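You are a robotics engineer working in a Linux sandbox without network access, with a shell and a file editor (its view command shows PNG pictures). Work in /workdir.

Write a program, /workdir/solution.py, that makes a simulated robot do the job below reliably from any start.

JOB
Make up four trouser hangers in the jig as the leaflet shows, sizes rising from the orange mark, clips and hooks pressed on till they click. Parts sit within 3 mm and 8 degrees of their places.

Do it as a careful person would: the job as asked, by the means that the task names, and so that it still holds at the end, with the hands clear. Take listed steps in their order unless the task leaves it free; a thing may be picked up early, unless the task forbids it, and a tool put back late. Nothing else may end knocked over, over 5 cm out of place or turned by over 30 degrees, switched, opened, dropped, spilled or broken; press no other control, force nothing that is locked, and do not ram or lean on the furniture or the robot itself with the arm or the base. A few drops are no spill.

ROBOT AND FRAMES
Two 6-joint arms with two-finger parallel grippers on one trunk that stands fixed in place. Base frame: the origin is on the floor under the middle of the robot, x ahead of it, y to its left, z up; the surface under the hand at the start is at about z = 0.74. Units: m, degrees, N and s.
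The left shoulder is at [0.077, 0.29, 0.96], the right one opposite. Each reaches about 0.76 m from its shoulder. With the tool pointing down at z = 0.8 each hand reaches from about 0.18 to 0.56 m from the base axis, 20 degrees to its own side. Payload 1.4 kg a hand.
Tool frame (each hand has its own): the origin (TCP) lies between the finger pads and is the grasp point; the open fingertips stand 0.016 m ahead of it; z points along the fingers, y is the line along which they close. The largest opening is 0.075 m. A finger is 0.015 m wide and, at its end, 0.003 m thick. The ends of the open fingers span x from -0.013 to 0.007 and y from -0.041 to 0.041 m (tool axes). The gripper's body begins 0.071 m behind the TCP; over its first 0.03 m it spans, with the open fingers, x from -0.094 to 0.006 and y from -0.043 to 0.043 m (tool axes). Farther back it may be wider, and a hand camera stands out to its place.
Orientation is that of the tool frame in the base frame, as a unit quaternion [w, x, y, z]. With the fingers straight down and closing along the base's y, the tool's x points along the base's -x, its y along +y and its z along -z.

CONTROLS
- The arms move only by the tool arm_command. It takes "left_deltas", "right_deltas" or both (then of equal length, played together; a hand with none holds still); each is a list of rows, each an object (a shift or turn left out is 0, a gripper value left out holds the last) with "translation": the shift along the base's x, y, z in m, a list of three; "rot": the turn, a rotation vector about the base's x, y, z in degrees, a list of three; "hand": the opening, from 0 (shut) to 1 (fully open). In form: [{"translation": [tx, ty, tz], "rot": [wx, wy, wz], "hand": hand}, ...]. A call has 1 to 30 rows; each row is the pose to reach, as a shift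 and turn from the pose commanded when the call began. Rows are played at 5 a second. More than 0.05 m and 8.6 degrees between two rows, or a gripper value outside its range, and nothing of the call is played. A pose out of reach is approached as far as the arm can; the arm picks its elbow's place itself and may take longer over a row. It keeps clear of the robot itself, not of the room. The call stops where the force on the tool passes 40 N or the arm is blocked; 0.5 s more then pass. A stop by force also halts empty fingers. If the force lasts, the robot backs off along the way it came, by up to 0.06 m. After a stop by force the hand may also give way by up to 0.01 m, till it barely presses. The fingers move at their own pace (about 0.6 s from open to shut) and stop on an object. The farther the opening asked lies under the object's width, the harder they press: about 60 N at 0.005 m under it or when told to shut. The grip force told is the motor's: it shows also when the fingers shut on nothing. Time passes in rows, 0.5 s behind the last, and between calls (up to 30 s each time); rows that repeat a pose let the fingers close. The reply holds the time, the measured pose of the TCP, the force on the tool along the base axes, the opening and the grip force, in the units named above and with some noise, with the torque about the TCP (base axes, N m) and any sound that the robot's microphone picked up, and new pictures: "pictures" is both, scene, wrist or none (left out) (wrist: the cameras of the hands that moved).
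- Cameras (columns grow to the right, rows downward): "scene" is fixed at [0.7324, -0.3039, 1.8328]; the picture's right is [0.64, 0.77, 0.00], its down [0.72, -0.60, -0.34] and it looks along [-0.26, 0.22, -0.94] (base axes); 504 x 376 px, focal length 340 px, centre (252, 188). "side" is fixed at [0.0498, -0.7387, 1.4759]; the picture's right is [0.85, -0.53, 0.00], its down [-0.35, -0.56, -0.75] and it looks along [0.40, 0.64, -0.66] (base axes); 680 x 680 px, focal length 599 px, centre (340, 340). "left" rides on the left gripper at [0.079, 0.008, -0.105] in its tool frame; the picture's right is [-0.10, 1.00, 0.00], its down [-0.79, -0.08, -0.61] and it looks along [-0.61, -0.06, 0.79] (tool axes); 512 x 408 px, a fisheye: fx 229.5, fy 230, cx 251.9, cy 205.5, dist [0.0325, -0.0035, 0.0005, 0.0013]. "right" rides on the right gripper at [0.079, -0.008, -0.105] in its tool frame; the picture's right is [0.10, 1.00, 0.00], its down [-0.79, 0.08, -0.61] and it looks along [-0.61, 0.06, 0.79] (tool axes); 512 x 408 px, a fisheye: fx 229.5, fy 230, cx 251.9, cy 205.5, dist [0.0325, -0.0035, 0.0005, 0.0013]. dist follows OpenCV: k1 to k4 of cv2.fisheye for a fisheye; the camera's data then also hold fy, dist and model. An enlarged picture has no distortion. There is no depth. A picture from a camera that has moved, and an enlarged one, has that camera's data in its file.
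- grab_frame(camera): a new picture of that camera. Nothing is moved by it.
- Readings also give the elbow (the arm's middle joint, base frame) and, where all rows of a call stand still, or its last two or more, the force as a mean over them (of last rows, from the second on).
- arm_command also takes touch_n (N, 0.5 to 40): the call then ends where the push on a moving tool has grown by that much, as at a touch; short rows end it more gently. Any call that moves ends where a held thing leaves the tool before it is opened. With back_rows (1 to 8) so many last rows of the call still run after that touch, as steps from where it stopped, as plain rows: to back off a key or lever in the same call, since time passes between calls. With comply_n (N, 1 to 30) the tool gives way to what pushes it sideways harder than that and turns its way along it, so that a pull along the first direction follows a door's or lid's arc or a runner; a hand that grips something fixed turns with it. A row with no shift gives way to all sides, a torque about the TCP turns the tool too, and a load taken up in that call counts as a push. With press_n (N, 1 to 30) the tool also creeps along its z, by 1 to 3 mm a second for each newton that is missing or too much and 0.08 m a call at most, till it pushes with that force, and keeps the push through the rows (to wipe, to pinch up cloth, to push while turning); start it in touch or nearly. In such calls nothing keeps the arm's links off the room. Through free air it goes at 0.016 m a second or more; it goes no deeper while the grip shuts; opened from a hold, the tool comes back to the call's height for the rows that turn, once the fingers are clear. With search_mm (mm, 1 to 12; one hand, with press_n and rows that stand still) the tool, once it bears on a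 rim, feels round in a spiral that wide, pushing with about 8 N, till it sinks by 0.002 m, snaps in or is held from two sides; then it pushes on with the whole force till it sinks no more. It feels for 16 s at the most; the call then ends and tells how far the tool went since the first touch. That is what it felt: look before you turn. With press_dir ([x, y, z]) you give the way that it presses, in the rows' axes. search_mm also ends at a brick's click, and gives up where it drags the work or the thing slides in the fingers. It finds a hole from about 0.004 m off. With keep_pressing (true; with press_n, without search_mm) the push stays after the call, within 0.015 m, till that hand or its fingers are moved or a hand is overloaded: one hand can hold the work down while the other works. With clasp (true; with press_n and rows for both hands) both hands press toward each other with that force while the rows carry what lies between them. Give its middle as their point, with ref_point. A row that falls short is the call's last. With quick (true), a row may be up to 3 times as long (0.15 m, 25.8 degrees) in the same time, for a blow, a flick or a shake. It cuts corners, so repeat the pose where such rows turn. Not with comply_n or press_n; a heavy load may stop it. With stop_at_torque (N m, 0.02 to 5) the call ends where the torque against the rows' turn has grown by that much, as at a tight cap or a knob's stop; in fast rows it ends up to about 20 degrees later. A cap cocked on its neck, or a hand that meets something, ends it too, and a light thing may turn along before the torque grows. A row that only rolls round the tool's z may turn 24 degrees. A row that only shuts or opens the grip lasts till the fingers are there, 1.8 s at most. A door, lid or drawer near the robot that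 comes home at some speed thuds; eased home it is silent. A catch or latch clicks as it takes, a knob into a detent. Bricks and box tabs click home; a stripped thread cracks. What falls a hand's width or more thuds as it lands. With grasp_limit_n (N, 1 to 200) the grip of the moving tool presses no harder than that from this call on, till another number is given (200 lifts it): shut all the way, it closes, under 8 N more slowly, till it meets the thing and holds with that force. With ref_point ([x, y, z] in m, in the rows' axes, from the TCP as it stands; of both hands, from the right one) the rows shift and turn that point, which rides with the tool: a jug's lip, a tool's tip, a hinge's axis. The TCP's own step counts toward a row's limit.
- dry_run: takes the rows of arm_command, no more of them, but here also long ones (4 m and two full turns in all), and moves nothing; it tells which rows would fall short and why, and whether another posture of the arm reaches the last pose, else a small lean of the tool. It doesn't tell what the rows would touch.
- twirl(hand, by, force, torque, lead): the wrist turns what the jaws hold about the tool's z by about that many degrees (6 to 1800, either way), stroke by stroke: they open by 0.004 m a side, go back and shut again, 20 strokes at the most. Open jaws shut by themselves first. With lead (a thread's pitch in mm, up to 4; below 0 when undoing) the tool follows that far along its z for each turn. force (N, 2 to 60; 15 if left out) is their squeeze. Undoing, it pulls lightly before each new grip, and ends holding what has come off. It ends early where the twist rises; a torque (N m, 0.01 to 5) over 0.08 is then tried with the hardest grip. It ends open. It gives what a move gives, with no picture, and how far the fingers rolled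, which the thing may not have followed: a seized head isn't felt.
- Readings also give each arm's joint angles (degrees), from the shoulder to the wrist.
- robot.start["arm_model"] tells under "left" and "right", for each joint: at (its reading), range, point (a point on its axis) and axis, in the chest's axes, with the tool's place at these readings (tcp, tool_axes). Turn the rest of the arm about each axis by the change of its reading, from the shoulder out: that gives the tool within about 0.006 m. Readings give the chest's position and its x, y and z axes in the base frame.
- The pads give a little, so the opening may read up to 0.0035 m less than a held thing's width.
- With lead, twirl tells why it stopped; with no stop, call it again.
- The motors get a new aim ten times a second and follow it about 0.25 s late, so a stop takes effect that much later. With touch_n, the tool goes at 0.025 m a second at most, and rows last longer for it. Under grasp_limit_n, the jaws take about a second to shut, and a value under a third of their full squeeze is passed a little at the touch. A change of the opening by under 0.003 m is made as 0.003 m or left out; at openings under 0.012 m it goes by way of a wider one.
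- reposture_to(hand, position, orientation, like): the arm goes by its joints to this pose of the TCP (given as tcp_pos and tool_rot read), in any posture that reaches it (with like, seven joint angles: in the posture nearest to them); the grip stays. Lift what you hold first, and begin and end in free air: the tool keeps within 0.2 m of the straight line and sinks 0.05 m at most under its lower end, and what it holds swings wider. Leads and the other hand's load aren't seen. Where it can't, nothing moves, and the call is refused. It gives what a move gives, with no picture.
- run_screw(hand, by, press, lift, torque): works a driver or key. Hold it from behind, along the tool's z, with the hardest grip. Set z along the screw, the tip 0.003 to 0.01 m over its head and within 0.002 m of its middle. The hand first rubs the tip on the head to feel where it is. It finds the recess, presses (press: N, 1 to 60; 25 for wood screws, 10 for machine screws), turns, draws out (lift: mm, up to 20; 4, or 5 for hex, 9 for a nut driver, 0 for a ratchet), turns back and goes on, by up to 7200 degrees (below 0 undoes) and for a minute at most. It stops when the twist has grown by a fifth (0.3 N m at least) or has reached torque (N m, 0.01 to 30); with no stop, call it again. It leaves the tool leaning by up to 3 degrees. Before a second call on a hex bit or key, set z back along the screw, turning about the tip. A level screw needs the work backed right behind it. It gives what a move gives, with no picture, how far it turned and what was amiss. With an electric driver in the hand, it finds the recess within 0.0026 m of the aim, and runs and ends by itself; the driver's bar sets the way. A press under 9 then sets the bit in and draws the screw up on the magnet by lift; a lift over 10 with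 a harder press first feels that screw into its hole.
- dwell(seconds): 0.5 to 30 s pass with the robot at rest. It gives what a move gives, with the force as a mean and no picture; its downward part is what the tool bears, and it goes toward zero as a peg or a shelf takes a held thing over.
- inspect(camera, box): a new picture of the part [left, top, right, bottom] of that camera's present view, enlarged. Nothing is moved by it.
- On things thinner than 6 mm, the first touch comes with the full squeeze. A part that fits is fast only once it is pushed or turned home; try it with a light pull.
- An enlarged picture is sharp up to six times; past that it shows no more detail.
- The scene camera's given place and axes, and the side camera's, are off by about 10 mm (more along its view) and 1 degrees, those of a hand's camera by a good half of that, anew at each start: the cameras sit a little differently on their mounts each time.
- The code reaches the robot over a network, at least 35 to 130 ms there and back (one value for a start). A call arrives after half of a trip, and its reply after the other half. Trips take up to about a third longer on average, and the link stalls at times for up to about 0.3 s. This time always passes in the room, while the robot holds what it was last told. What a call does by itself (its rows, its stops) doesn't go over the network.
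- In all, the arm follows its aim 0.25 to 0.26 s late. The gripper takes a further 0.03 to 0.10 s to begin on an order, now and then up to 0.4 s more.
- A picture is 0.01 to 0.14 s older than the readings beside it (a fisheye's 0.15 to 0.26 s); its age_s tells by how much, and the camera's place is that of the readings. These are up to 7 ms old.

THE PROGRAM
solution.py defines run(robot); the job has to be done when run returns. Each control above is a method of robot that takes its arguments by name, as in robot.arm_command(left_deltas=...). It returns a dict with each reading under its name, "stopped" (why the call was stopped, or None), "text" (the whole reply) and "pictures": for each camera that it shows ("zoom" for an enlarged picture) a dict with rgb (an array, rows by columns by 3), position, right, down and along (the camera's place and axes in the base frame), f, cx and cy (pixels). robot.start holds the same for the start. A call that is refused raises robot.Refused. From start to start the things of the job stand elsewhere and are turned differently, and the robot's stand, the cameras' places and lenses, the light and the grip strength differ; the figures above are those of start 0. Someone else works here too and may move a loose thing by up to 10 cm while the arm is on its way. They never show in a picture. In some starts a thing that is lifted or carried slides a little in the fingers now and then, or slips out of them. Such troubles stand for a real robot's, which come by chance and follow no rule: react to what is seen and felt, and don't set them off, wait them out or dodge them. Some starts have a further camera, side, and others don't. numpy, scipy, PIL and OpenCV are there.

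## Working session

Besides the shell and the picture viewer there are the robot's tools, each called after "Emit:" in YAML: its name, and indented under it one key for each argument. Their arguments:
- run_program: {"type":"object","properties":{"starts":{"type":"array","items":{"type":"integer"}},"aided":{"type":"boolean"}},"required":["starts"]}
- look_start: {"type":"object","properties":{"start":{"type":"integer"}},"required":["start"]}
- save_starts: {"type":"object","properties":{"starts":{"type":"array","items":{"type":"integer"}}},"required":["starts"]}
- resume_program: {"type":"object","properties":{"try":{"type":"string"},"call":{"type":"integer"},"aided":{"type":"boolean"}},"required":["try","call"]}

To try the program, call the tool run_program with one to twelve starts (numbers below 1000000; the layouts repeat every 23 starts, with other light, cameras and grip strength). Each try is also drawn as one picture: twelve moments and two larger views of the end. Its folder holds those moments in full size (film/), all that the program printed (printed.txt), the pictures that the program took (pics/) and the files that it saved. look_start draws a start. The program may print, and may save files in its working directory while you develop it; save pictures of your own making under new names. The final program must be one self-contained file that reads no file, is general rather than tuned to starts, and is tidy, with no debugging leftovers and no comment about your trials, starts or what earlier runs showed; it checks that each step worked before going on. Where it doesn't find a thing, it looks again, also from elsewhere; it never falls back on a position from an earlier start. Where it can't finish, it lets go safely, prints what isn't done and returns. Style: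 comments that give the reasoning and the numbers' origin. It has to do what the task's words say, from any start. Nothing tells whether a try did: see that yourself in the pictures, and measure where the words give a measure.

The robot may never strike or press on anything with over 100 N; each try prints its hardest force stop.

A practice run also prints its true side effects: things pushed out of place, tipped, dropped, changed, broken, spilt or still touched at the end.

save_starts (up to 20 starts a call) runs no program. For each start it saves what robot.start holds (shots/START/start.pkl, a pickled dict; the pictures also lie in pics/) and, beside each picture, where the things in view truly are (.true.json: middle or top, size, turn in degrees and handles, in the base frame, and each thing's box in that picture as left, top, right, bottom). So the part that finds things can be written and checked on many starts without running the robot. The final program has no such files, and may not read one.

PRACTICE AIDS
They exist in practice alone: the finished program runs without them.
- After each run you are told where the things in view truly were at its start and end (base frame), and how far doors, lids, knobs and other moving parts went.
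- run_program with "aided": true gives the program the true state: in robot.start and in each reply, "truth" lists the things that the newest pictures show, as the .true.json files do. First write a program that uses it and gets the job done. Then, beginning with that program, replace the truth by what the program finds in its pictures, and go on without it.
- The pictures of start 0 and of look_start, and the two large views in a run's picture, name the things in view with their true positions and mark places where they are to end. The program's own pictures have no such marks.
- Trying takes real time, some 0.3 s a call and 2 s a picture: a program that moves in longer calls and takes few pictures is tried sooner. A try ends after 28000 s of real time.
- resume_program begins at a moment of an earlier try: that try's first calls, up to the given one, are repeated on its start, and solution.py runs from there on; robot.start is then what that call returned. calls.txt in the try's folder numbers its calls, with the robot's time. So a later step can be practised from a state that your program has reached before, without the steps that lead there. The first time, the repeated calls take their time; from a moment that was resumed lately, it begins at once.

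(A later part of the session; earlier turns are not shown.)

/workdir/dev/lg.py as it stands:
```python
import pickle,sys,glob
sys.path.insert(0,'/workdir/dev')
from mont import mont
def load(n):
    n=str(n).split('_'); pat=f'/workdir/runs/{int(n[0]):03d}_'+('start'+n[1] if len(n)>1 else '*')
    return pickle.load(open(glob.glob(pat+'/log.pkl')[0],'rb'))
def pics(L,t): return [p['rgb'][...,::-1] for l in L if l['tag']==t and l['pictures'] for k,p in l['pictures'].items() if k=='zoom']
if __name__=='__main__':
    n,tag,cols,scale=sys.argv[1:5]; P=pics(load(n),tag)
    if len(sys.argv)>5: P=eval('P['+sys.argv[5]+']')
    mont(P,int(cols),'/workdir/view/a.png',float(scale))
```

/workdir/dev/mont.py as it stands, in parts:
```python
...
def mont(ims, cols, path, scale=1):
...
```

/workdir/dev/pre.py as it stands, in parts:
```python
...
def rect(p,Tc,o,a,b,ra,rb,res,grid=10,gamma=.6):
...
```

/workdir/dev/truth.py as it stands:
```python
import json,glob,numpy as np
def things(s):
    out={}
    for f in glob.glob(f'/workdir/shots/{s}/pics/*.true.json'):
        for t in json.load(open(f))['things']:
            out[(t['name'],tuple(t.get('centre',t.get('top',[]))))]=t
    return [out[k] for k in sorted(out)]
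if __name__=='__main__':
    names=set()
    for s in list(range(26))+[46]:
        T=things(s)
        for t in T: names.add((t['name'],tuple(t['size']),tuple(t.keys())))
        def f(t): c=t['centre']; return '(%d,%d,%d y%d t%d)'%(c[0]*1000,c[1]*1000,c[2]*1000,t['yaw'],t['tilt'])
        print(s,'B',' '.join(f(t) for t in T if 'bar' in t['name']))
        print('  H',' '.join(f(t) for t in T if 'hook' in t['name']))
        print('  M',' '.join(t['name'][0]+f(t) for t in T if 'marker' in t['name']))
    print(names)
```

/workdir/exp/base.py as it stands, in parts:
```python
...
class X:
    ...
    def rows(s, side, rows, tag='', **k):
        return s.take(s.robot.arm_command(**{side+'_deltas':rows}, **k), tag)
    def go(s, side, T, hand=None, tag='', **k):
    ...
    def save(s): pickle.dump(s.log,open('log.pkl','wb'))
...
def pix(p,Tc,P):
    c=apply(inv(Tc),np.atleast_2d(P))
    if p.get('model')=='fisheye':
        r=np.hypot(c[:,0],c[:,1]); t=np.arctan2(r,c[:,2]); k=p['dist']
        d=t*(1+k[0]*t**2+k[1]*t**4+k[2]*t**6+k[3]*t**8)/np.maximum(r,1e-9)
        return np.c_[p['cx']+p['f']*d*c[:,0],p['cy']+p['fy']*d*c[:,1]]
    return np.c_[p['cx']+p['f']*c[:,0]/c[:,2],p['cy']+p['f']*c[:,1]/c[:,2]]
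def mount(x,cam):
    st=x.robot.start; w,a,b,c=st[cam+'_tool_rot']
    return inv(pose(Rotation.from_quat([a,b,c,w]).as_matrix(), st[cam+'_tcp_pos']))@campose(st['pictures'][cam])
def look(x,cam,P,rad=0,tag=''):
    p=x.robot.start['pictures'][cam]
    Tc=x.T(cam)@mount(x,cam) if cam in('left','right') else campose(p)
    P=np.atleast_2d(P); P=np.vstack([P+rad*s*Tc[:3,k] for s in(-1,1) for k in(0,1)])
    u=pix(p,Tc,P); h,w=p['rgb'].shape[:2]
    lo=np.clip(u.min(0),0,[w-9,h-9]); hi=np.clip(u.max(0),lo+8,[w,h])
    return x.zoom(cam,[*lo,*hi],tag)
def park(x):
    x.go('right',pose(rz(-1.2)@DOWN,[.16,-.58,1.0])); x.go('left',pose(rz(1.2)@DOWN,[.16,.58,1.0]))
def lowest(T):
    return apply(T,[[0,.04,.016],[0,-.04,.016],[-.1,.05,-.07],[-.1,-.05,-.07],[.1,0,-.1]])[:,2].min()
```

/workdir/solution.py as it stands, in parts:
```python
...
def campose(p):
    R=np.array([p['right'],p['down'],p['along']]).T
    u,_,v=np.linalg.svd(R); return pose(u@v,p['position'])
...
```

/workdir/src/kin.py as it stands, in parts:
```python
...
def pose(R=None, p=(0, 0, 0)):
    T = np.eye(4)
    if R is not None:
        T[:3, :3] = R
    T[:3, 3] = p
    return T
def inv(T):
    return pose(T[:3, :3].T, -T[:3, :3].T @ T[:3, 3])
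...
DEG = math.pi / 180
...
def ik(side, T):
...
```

View /workdir/view/a.png

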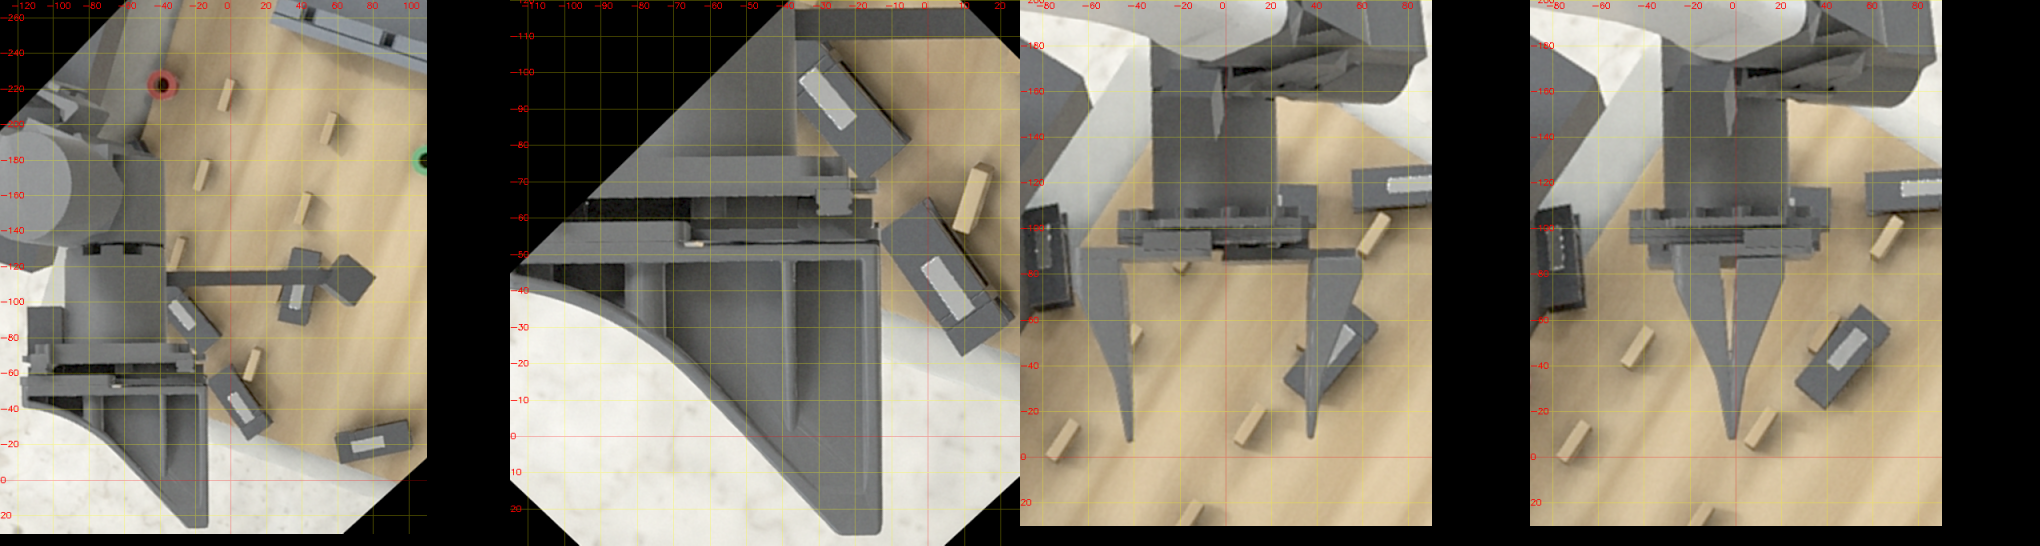

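View /workdir/view/c.png

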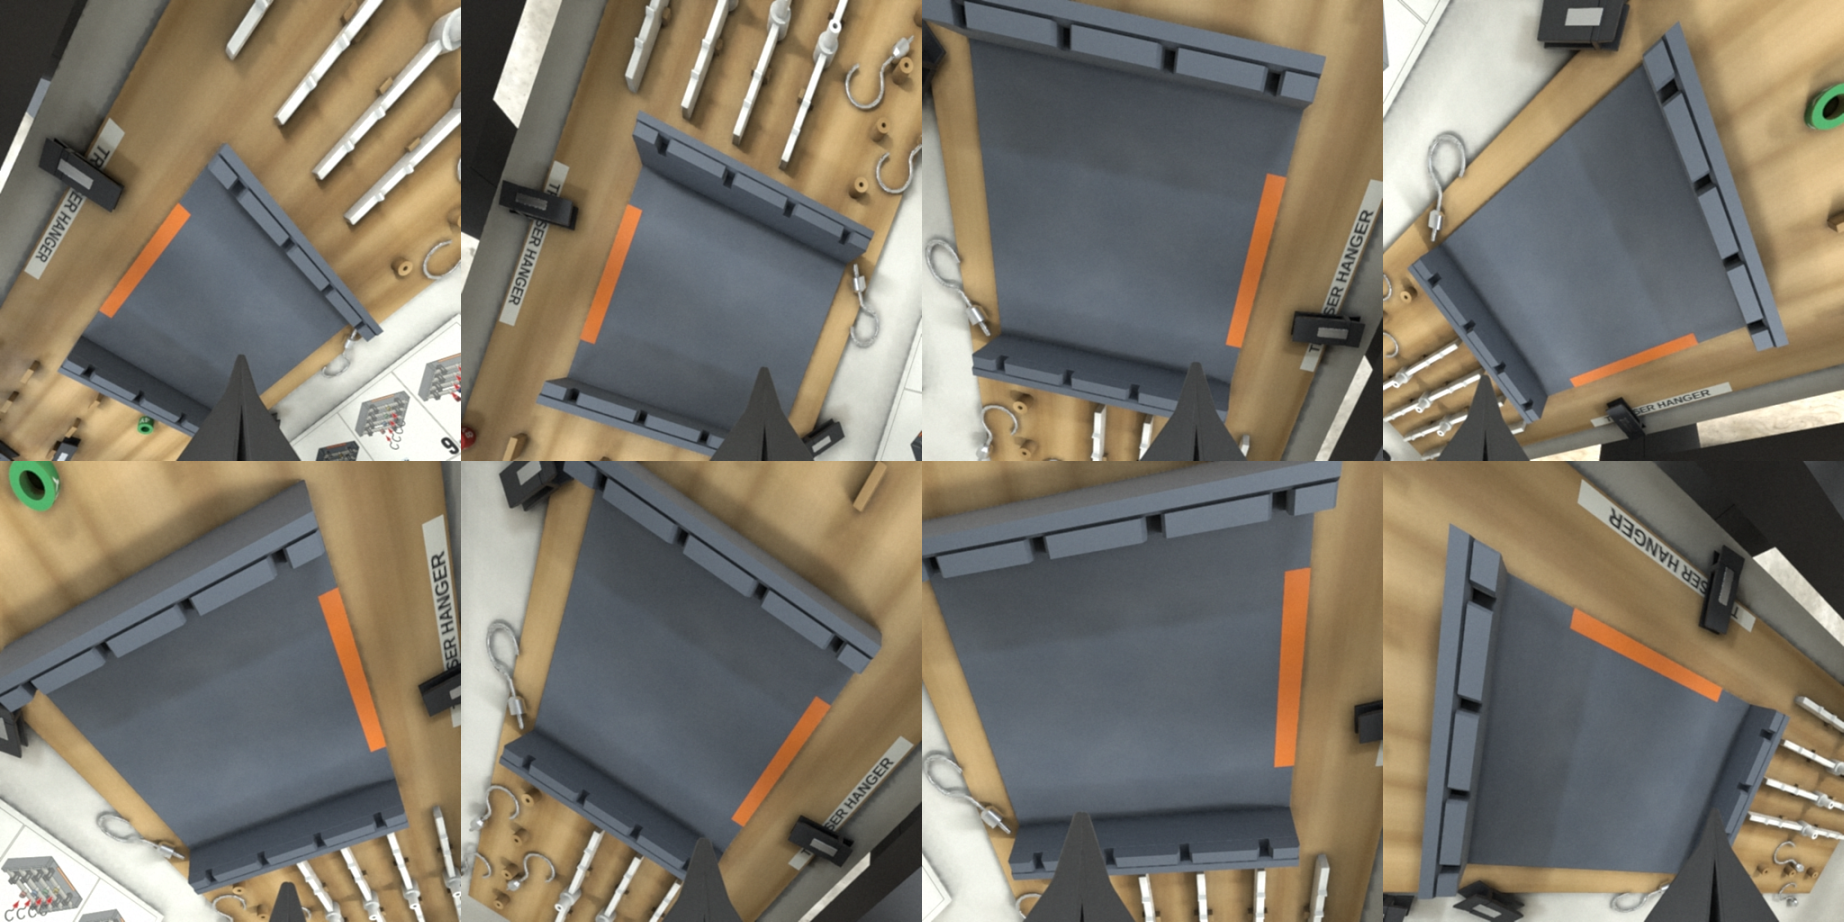

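```bash
cd /workdir; cat >> exp/base.py <<'E'
def view_from(x,side,P,az,el,dist,rad,tag,zmin=.8):
    """put the hand camera at azimuth/elevation from P"""
    rng=np.random.default_rng(0); M=mount(x,side); P=np.array(P); best=None; p0=x.robot.start['pictures'][side]
    d=np.array([np.cos(az*DEG)*np.cos(el*DEG),np.sin(az*DEG)*np.cos(el*DEG),np.sin(el*DEG)])
    for k in range(6000):
        z=-d+rng.normal(0,.35,3); z/=np.linalg.norm(z); a=np.cross(z,rng.normal(size=3)); a/=np.linalg.norm(a)
        Tc=pose(np.c_[a,np.cross(z,a),z],P+dist*d); T=Tc@inv(M); u=pix(p0,Tc,P)[0]
        if u[1]>130 or lowest(T)<zmin: continue
        q=ik(side,T)
        if q is None or q[2]<.6: continue
        c=np.hypot(*(u-[252,130]))/50+abs(q[3:]).max()
        if best is None or c<best[0]: best=(c,T)
    if best is None: print('no view',tag,az,el); return
    x.rows(side,[{'translation':[0,0,.03]},{'translation':[0,0,.06]}])
    x.go(side,best[1],hand=1,tag='move'); look(x,side,P,rad,tag)
E
cat > exp/e3.py <<'E'
def run(robot):
    x=X(robot); park(x)
    for az,el in ((180,88),(-126,30),(54,30),(144,35),(-36,40),(100,50)): view_from(x,'right',[.324,-.493,.758],az,el,.15,.045,'clip',.785)
    for az,el in ((180,88),(180,35),(-100,40)): view_from(x,'right',[.401,-.275,.757],az,el,.14,.03,'marker')
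    for az,el in ((180,88),(90,35),(180,35),(130,50)): view_from(x,'right',[.29,-.18,.785],az,el,.15,.04,'slot',.82)
    x.rows('right',[{'translation':[0,0,.04]},{'translation':[0,0,.08]}]); park(x)
    for az,el in ((180,88),(180,40),(0,45),(90,40)):
        view_from(x,'left',[.391,.205,.77],az,el,.17,.035,'bar',.82); look(x,'left',[.391,.29,.765],.045,'bar')
    for az,el in ((180,80),(180,65),(150,40),(-130,40)): view_from(x,'left',[.538,.288,.749],az,el,.17,.06,'hook',.81)
    x.save()
E
cat src/kin.py exp/base.py exp/e3.py > solution.py
```

```text
(no output)
```

Emit:
run_program:
  starts: [30]
  aided: true

```text
start 30: the program ran to its end; ended at 116 s after 72 calls; force stops 0; side effects: none; picture: runs/006_start30/film.png
truly, at the start (base frame, m): hanger bar middle [0.235, 0.205, 0.768], turned -90.0 degrees; yellow size marker middle [0.468, -0.387, 0.757], turned -118.0 degrees; hanger bar middle [0.287, 0.205, 0.768], turned -90.0 degrees; green size marker middle [0.401, -0.275, 0.757], turned -13.0 degrees; hanger bar middle [0.339, 0.205, 0.768], turned -90.0 degrees; blue size marker middle [0.522, -0.361, 0.757], turned 99.0 degrees; hanger bar middle [0.391, 0.205, 0.768], turned -90.0 degrees; red size marker middle [0.196, -0.283, 0.757], turned 154.0 degrees; trouser clip middle [0.198, -0.052, 0.757], turned -82.0 degrees; trouser clip middle [0.181, -0.355, 0.755], turned -41.0 degrees; swivel hook middle [0.53, -0.011, 0.752], turned 41.0 degrees; trouser clip middle [0.54, -0.172, 0.755], turned -45.0 degrees; trouser clip middle [0.43, -0.488, 0.758], turned -59.0 degrees; swivel hook middle [0.538, 0.288, 0.749], turned -33.0 degrees; trouser clip middle [0.324, -0.493, 0.758], turned 54.0 degrees;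 trouser clip middle [0.547, -0.258, 0.749], turned 172.0 degrees
truly, at the end (base frame, m): hanger bar middle [0.235, 0.205, 0.768], turned -90.0 degrees; yellow size marker middle [0.468, -0.387, 0.757], turned -118.0 degrees; hanger bar middle [0.287, 0.205, 0.768], turned -90.0 degrees; green size marker middle [0.401, -0.275, 0.757], turned -13.0 degrees; hanger bar middle [0.339, 0.205, 0.768], turned -90.0 degrees; blue size marker middle [0.522, -0.361, 0.757], turned 99.0 degrees; hanger bar middle [0.391, 0.205, 0.768], turned -90.0 degrees; red size marker middle [0.196, -0.283, 0.757], turned 154.0 degrees; trouser clip middle [0.198, -0.052, 0.757], turned -82.0 degrees; trouser clip middle [0.181, -0.355, 0.755], turned -41.0 degrees; swivel hook middle [0.53, -0.011, 0.752], turned 41.0 degrees; trouser clip middle [0.54, -0.172, 0.755], turned -45.0 degrees; trouser clip middle [0.43, -0.488, 0.758], turned -59.0 degrees; swivel hook middle [0.538, 0.288, 0.749], turned -33.0 degrees; trouser clip middle [0.324, -0.493, 0.758], turned 54.0 degrees; trouser clip middle [0.547, -0.258, 0.749], turned 172.0 degrees
```

```bash
cd /workdir; python3 - <<'E'
exec(open('dev/pre.py').read())
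L=load('6'); g=lambda P:[(255*(i/255.)**.6).astype(np.uint8) for i in P]
mont(g(pics(L,'clip')+pics(L,'slot'))+pics(L,'marker')[:2],4,'view/a.png')
mont(pics(L,'bar')+pics(L,'hook'),4,'view/b.png')
E
```

```text
(no output)
```

View /workdir/view/a.png

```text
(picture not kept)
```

View /workdir/view/b.png

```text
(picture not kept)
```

```bash
cd /workdir
cat > src/fit.py <<'E'

# ---------------------------------------------------------------- shapes
from scipy.spatial import ConvexHull


class Shape:
    """A rigid thing as a union of convex pieces (corner lists in mm), with its edges."""

    def __init__(self, pieces):
        planes, ends, sides, owner, sharp = [], [], [], [], []
        self.pieces = [np.asarray(p, float) / 1000 for p in pieces]
        for k, corners in enumerate(self.pieces):
            hull = ConvexHull(corners)
            eq = hull.equations
            planes.append(eq[np.unique(eq.round(5) + 0.0, axis=0, return_index=True)[1]])
            for i, (corner_ids, neighbours) in enumerate(zip(hull.simplices, hull.neighbors)):
                for m, j in enumerate(neighbours):
                    bend = eq[i, :3] @ eq[j, :3]
                    if i < j and bend < 0.99999:
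                        ends.append(corners[np.delete(corner_ids, m)])
                        sides.append([eq[i, :3], eq[j, :3]])
                        owner.append(k)
                        sharp.append(bend < 0.82)
        most = max(map(len, planes))
        self.planes = np.array([np.vstack([p] + [p[:1]] * (most - len(p))) for p in planes])
        self.ends, self.sides = np.array(ends), np.array(sides)
        self.owner, self.sharp = np.array(owner), np.array(sharp)
        self.corners = np.vstack(self.pieces)
        self.lows = np.array([p.min(0) for p in self.pieces])
        self.highs = np.array([p.max(0) for p in self.pieces])

    def first_hit(self, eye, points, shrink=0.0):
        """Where each ray from the eye first meets the shape (1: at its point, inf: never)."""
        rays = points - eye
        rays = np.where(np.abs(rays) < 1e-9, 1e-9, rays)
        a = (self.lows - eye)[None] / rays[:, None]
        b = (self.highs - eye)[None] / rays[:, None]
        ray, piece = np.nonzero(np.minimum(a, b).max(2) <= np.maximum(a, b).min(2))
        room = (-(self.planes[..., :3] @ eye + self.planes[..., 3]) - shrink)[piece]
        rate = np.einsum('nfk,nk->nf', self.planes[piece, :, :3], rays[ray])
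        at = room / np.where(np.abs(rate) < 1e-12, 1e-12, rate)
        enter = np.where(rate <= -1e-12, at, -np.inf).max(1)
        leave = np.where(rate > -1e-12, at, np.inf).min(1)
        hit = (enter < leave) & (leave > 0)
        first = np.full(len(points), np.inf)
        np.minimum.at(first, ray[hit], enter[hit])
        return first

    def edges_seen(self, eye, step):
        """Points on the edges seen from the eye, their outward normals, and which are outline."""
        facing = np.einsum('esk,ek->es', self.sides, eye - self.ends[:, 0]) > 0
        ids = np.nonzero((facing[:, 0] != facing[:, 1]) | (facing.all(1) & self.sharp))[0]
        along = self.ends[ids, 1] - self.ends[ids, 0]
        length = np.linalg.norm(along, axis=1)
        total = np.cumsum(length)
        at = np.arange(step / 2, total[-1], step)
        k = np.searchsorted(total, at)
        points = self.ends[ids[k], 1] - along[k] * ((total[k] - at) / length[k])[:, None]
        out = np.cross(along[k], points - eye)
        across = np.linalg.norm(out, axis=1)
        far = np.linalg.norm(points - eye, axis=1)
        out *= (np.where((out * self.sides[ids[k]].sum(1)).sum(1) < 0, -1, 1) / np.maximum(across, 1e-12))[:, None]
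        before = (self.first_hit(eye, points, 5e-5) - 1) * far
        beside = (self.first_hit(eye, points + 4e-4 * out) - 1) * far
        # An edge with a surface right beside it is a joint between pieces, unless it is a crease.
        crease = facing[ids[k]].all(1)
        keep = (before > -3e-4) & (crease | (beside > 1.5e-3)) & (across > 0.25 * length[k] * far)
        return points[keep], out[keep], np.isinf(beside)[keep], self.owner[ids[k]][keep]


def box(x, y, z):
    return [(a, b, c) for a in x for b in y for c in z]


def lathe(profile, sides=24, at=(0, 0)):
    turn = np.arange(sides) * 2 * math.pi / sides
    return [(at[0] + r * math.cos(a), at[1] + r * math.sin(a), z) for r, z in profile for a in turn]
E
python3 - <<'E'
exec(open('dev/pre.py').read())
out=[]
for n in ('5_7','5_30'):
    L=load(n)
    for l in L:
        if l['tag'] in('jig','board'): print(n,l['tag'],l['cam'],l['pictures']['zoom']['position'],l['pictures']['zoom']['f'])
L=load('6')
# square-on views of hook and clip, on the nominal camera
H=[l for l in L if l['tag']=='hook']; p=H[0]['pictures']['zoom']
a=np.array([np.cos(-33*DEG),np.sin(-33*DEG),0]); b=np.array([a[1],-a[0],0])
out.append(rect(p,campose(p),np.array([.538,.288,.749]),a,b,(-70,70),(-70,70),.2,10,1))
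L=load('5_30'); l=[l for l in L if l['tag']=='board'][0]; p=l['pictures']['zoom']
out.append(rect(p,campose(p),np.array([.37,-.06,.749]),np.array([0,-1,0]),np.array([-1,0,0]),(-480,520),(-260,260),.75,50,1))
cv2.imwrite('view/a.png',np.hstack([o[:690] for o in out]))
E
```

```text
5_7 jig scene [ 0.1648 -0.2543  1.8535] 1159.3
5_7 jig side [ 0.0303 -0.8616  1.4096] 2037.6
5_7 board scene [ 0.1648 -0.2543  1.8535] 447.8
5_7 board side [ 0.0303 -0.8616  1.4096] 814.3
5_30 jig scene [ 0.4676 -0.1995  2.2082] 1502.6
5_30 jig side [ 0.0237 -0.8744  1.3843] 2028.2
5_30 board scene [ 0.4676 -0.1995  2.2082] 578.3
5_30 board side [ 0.0237 -0.8744  1.3843] 812.0
```

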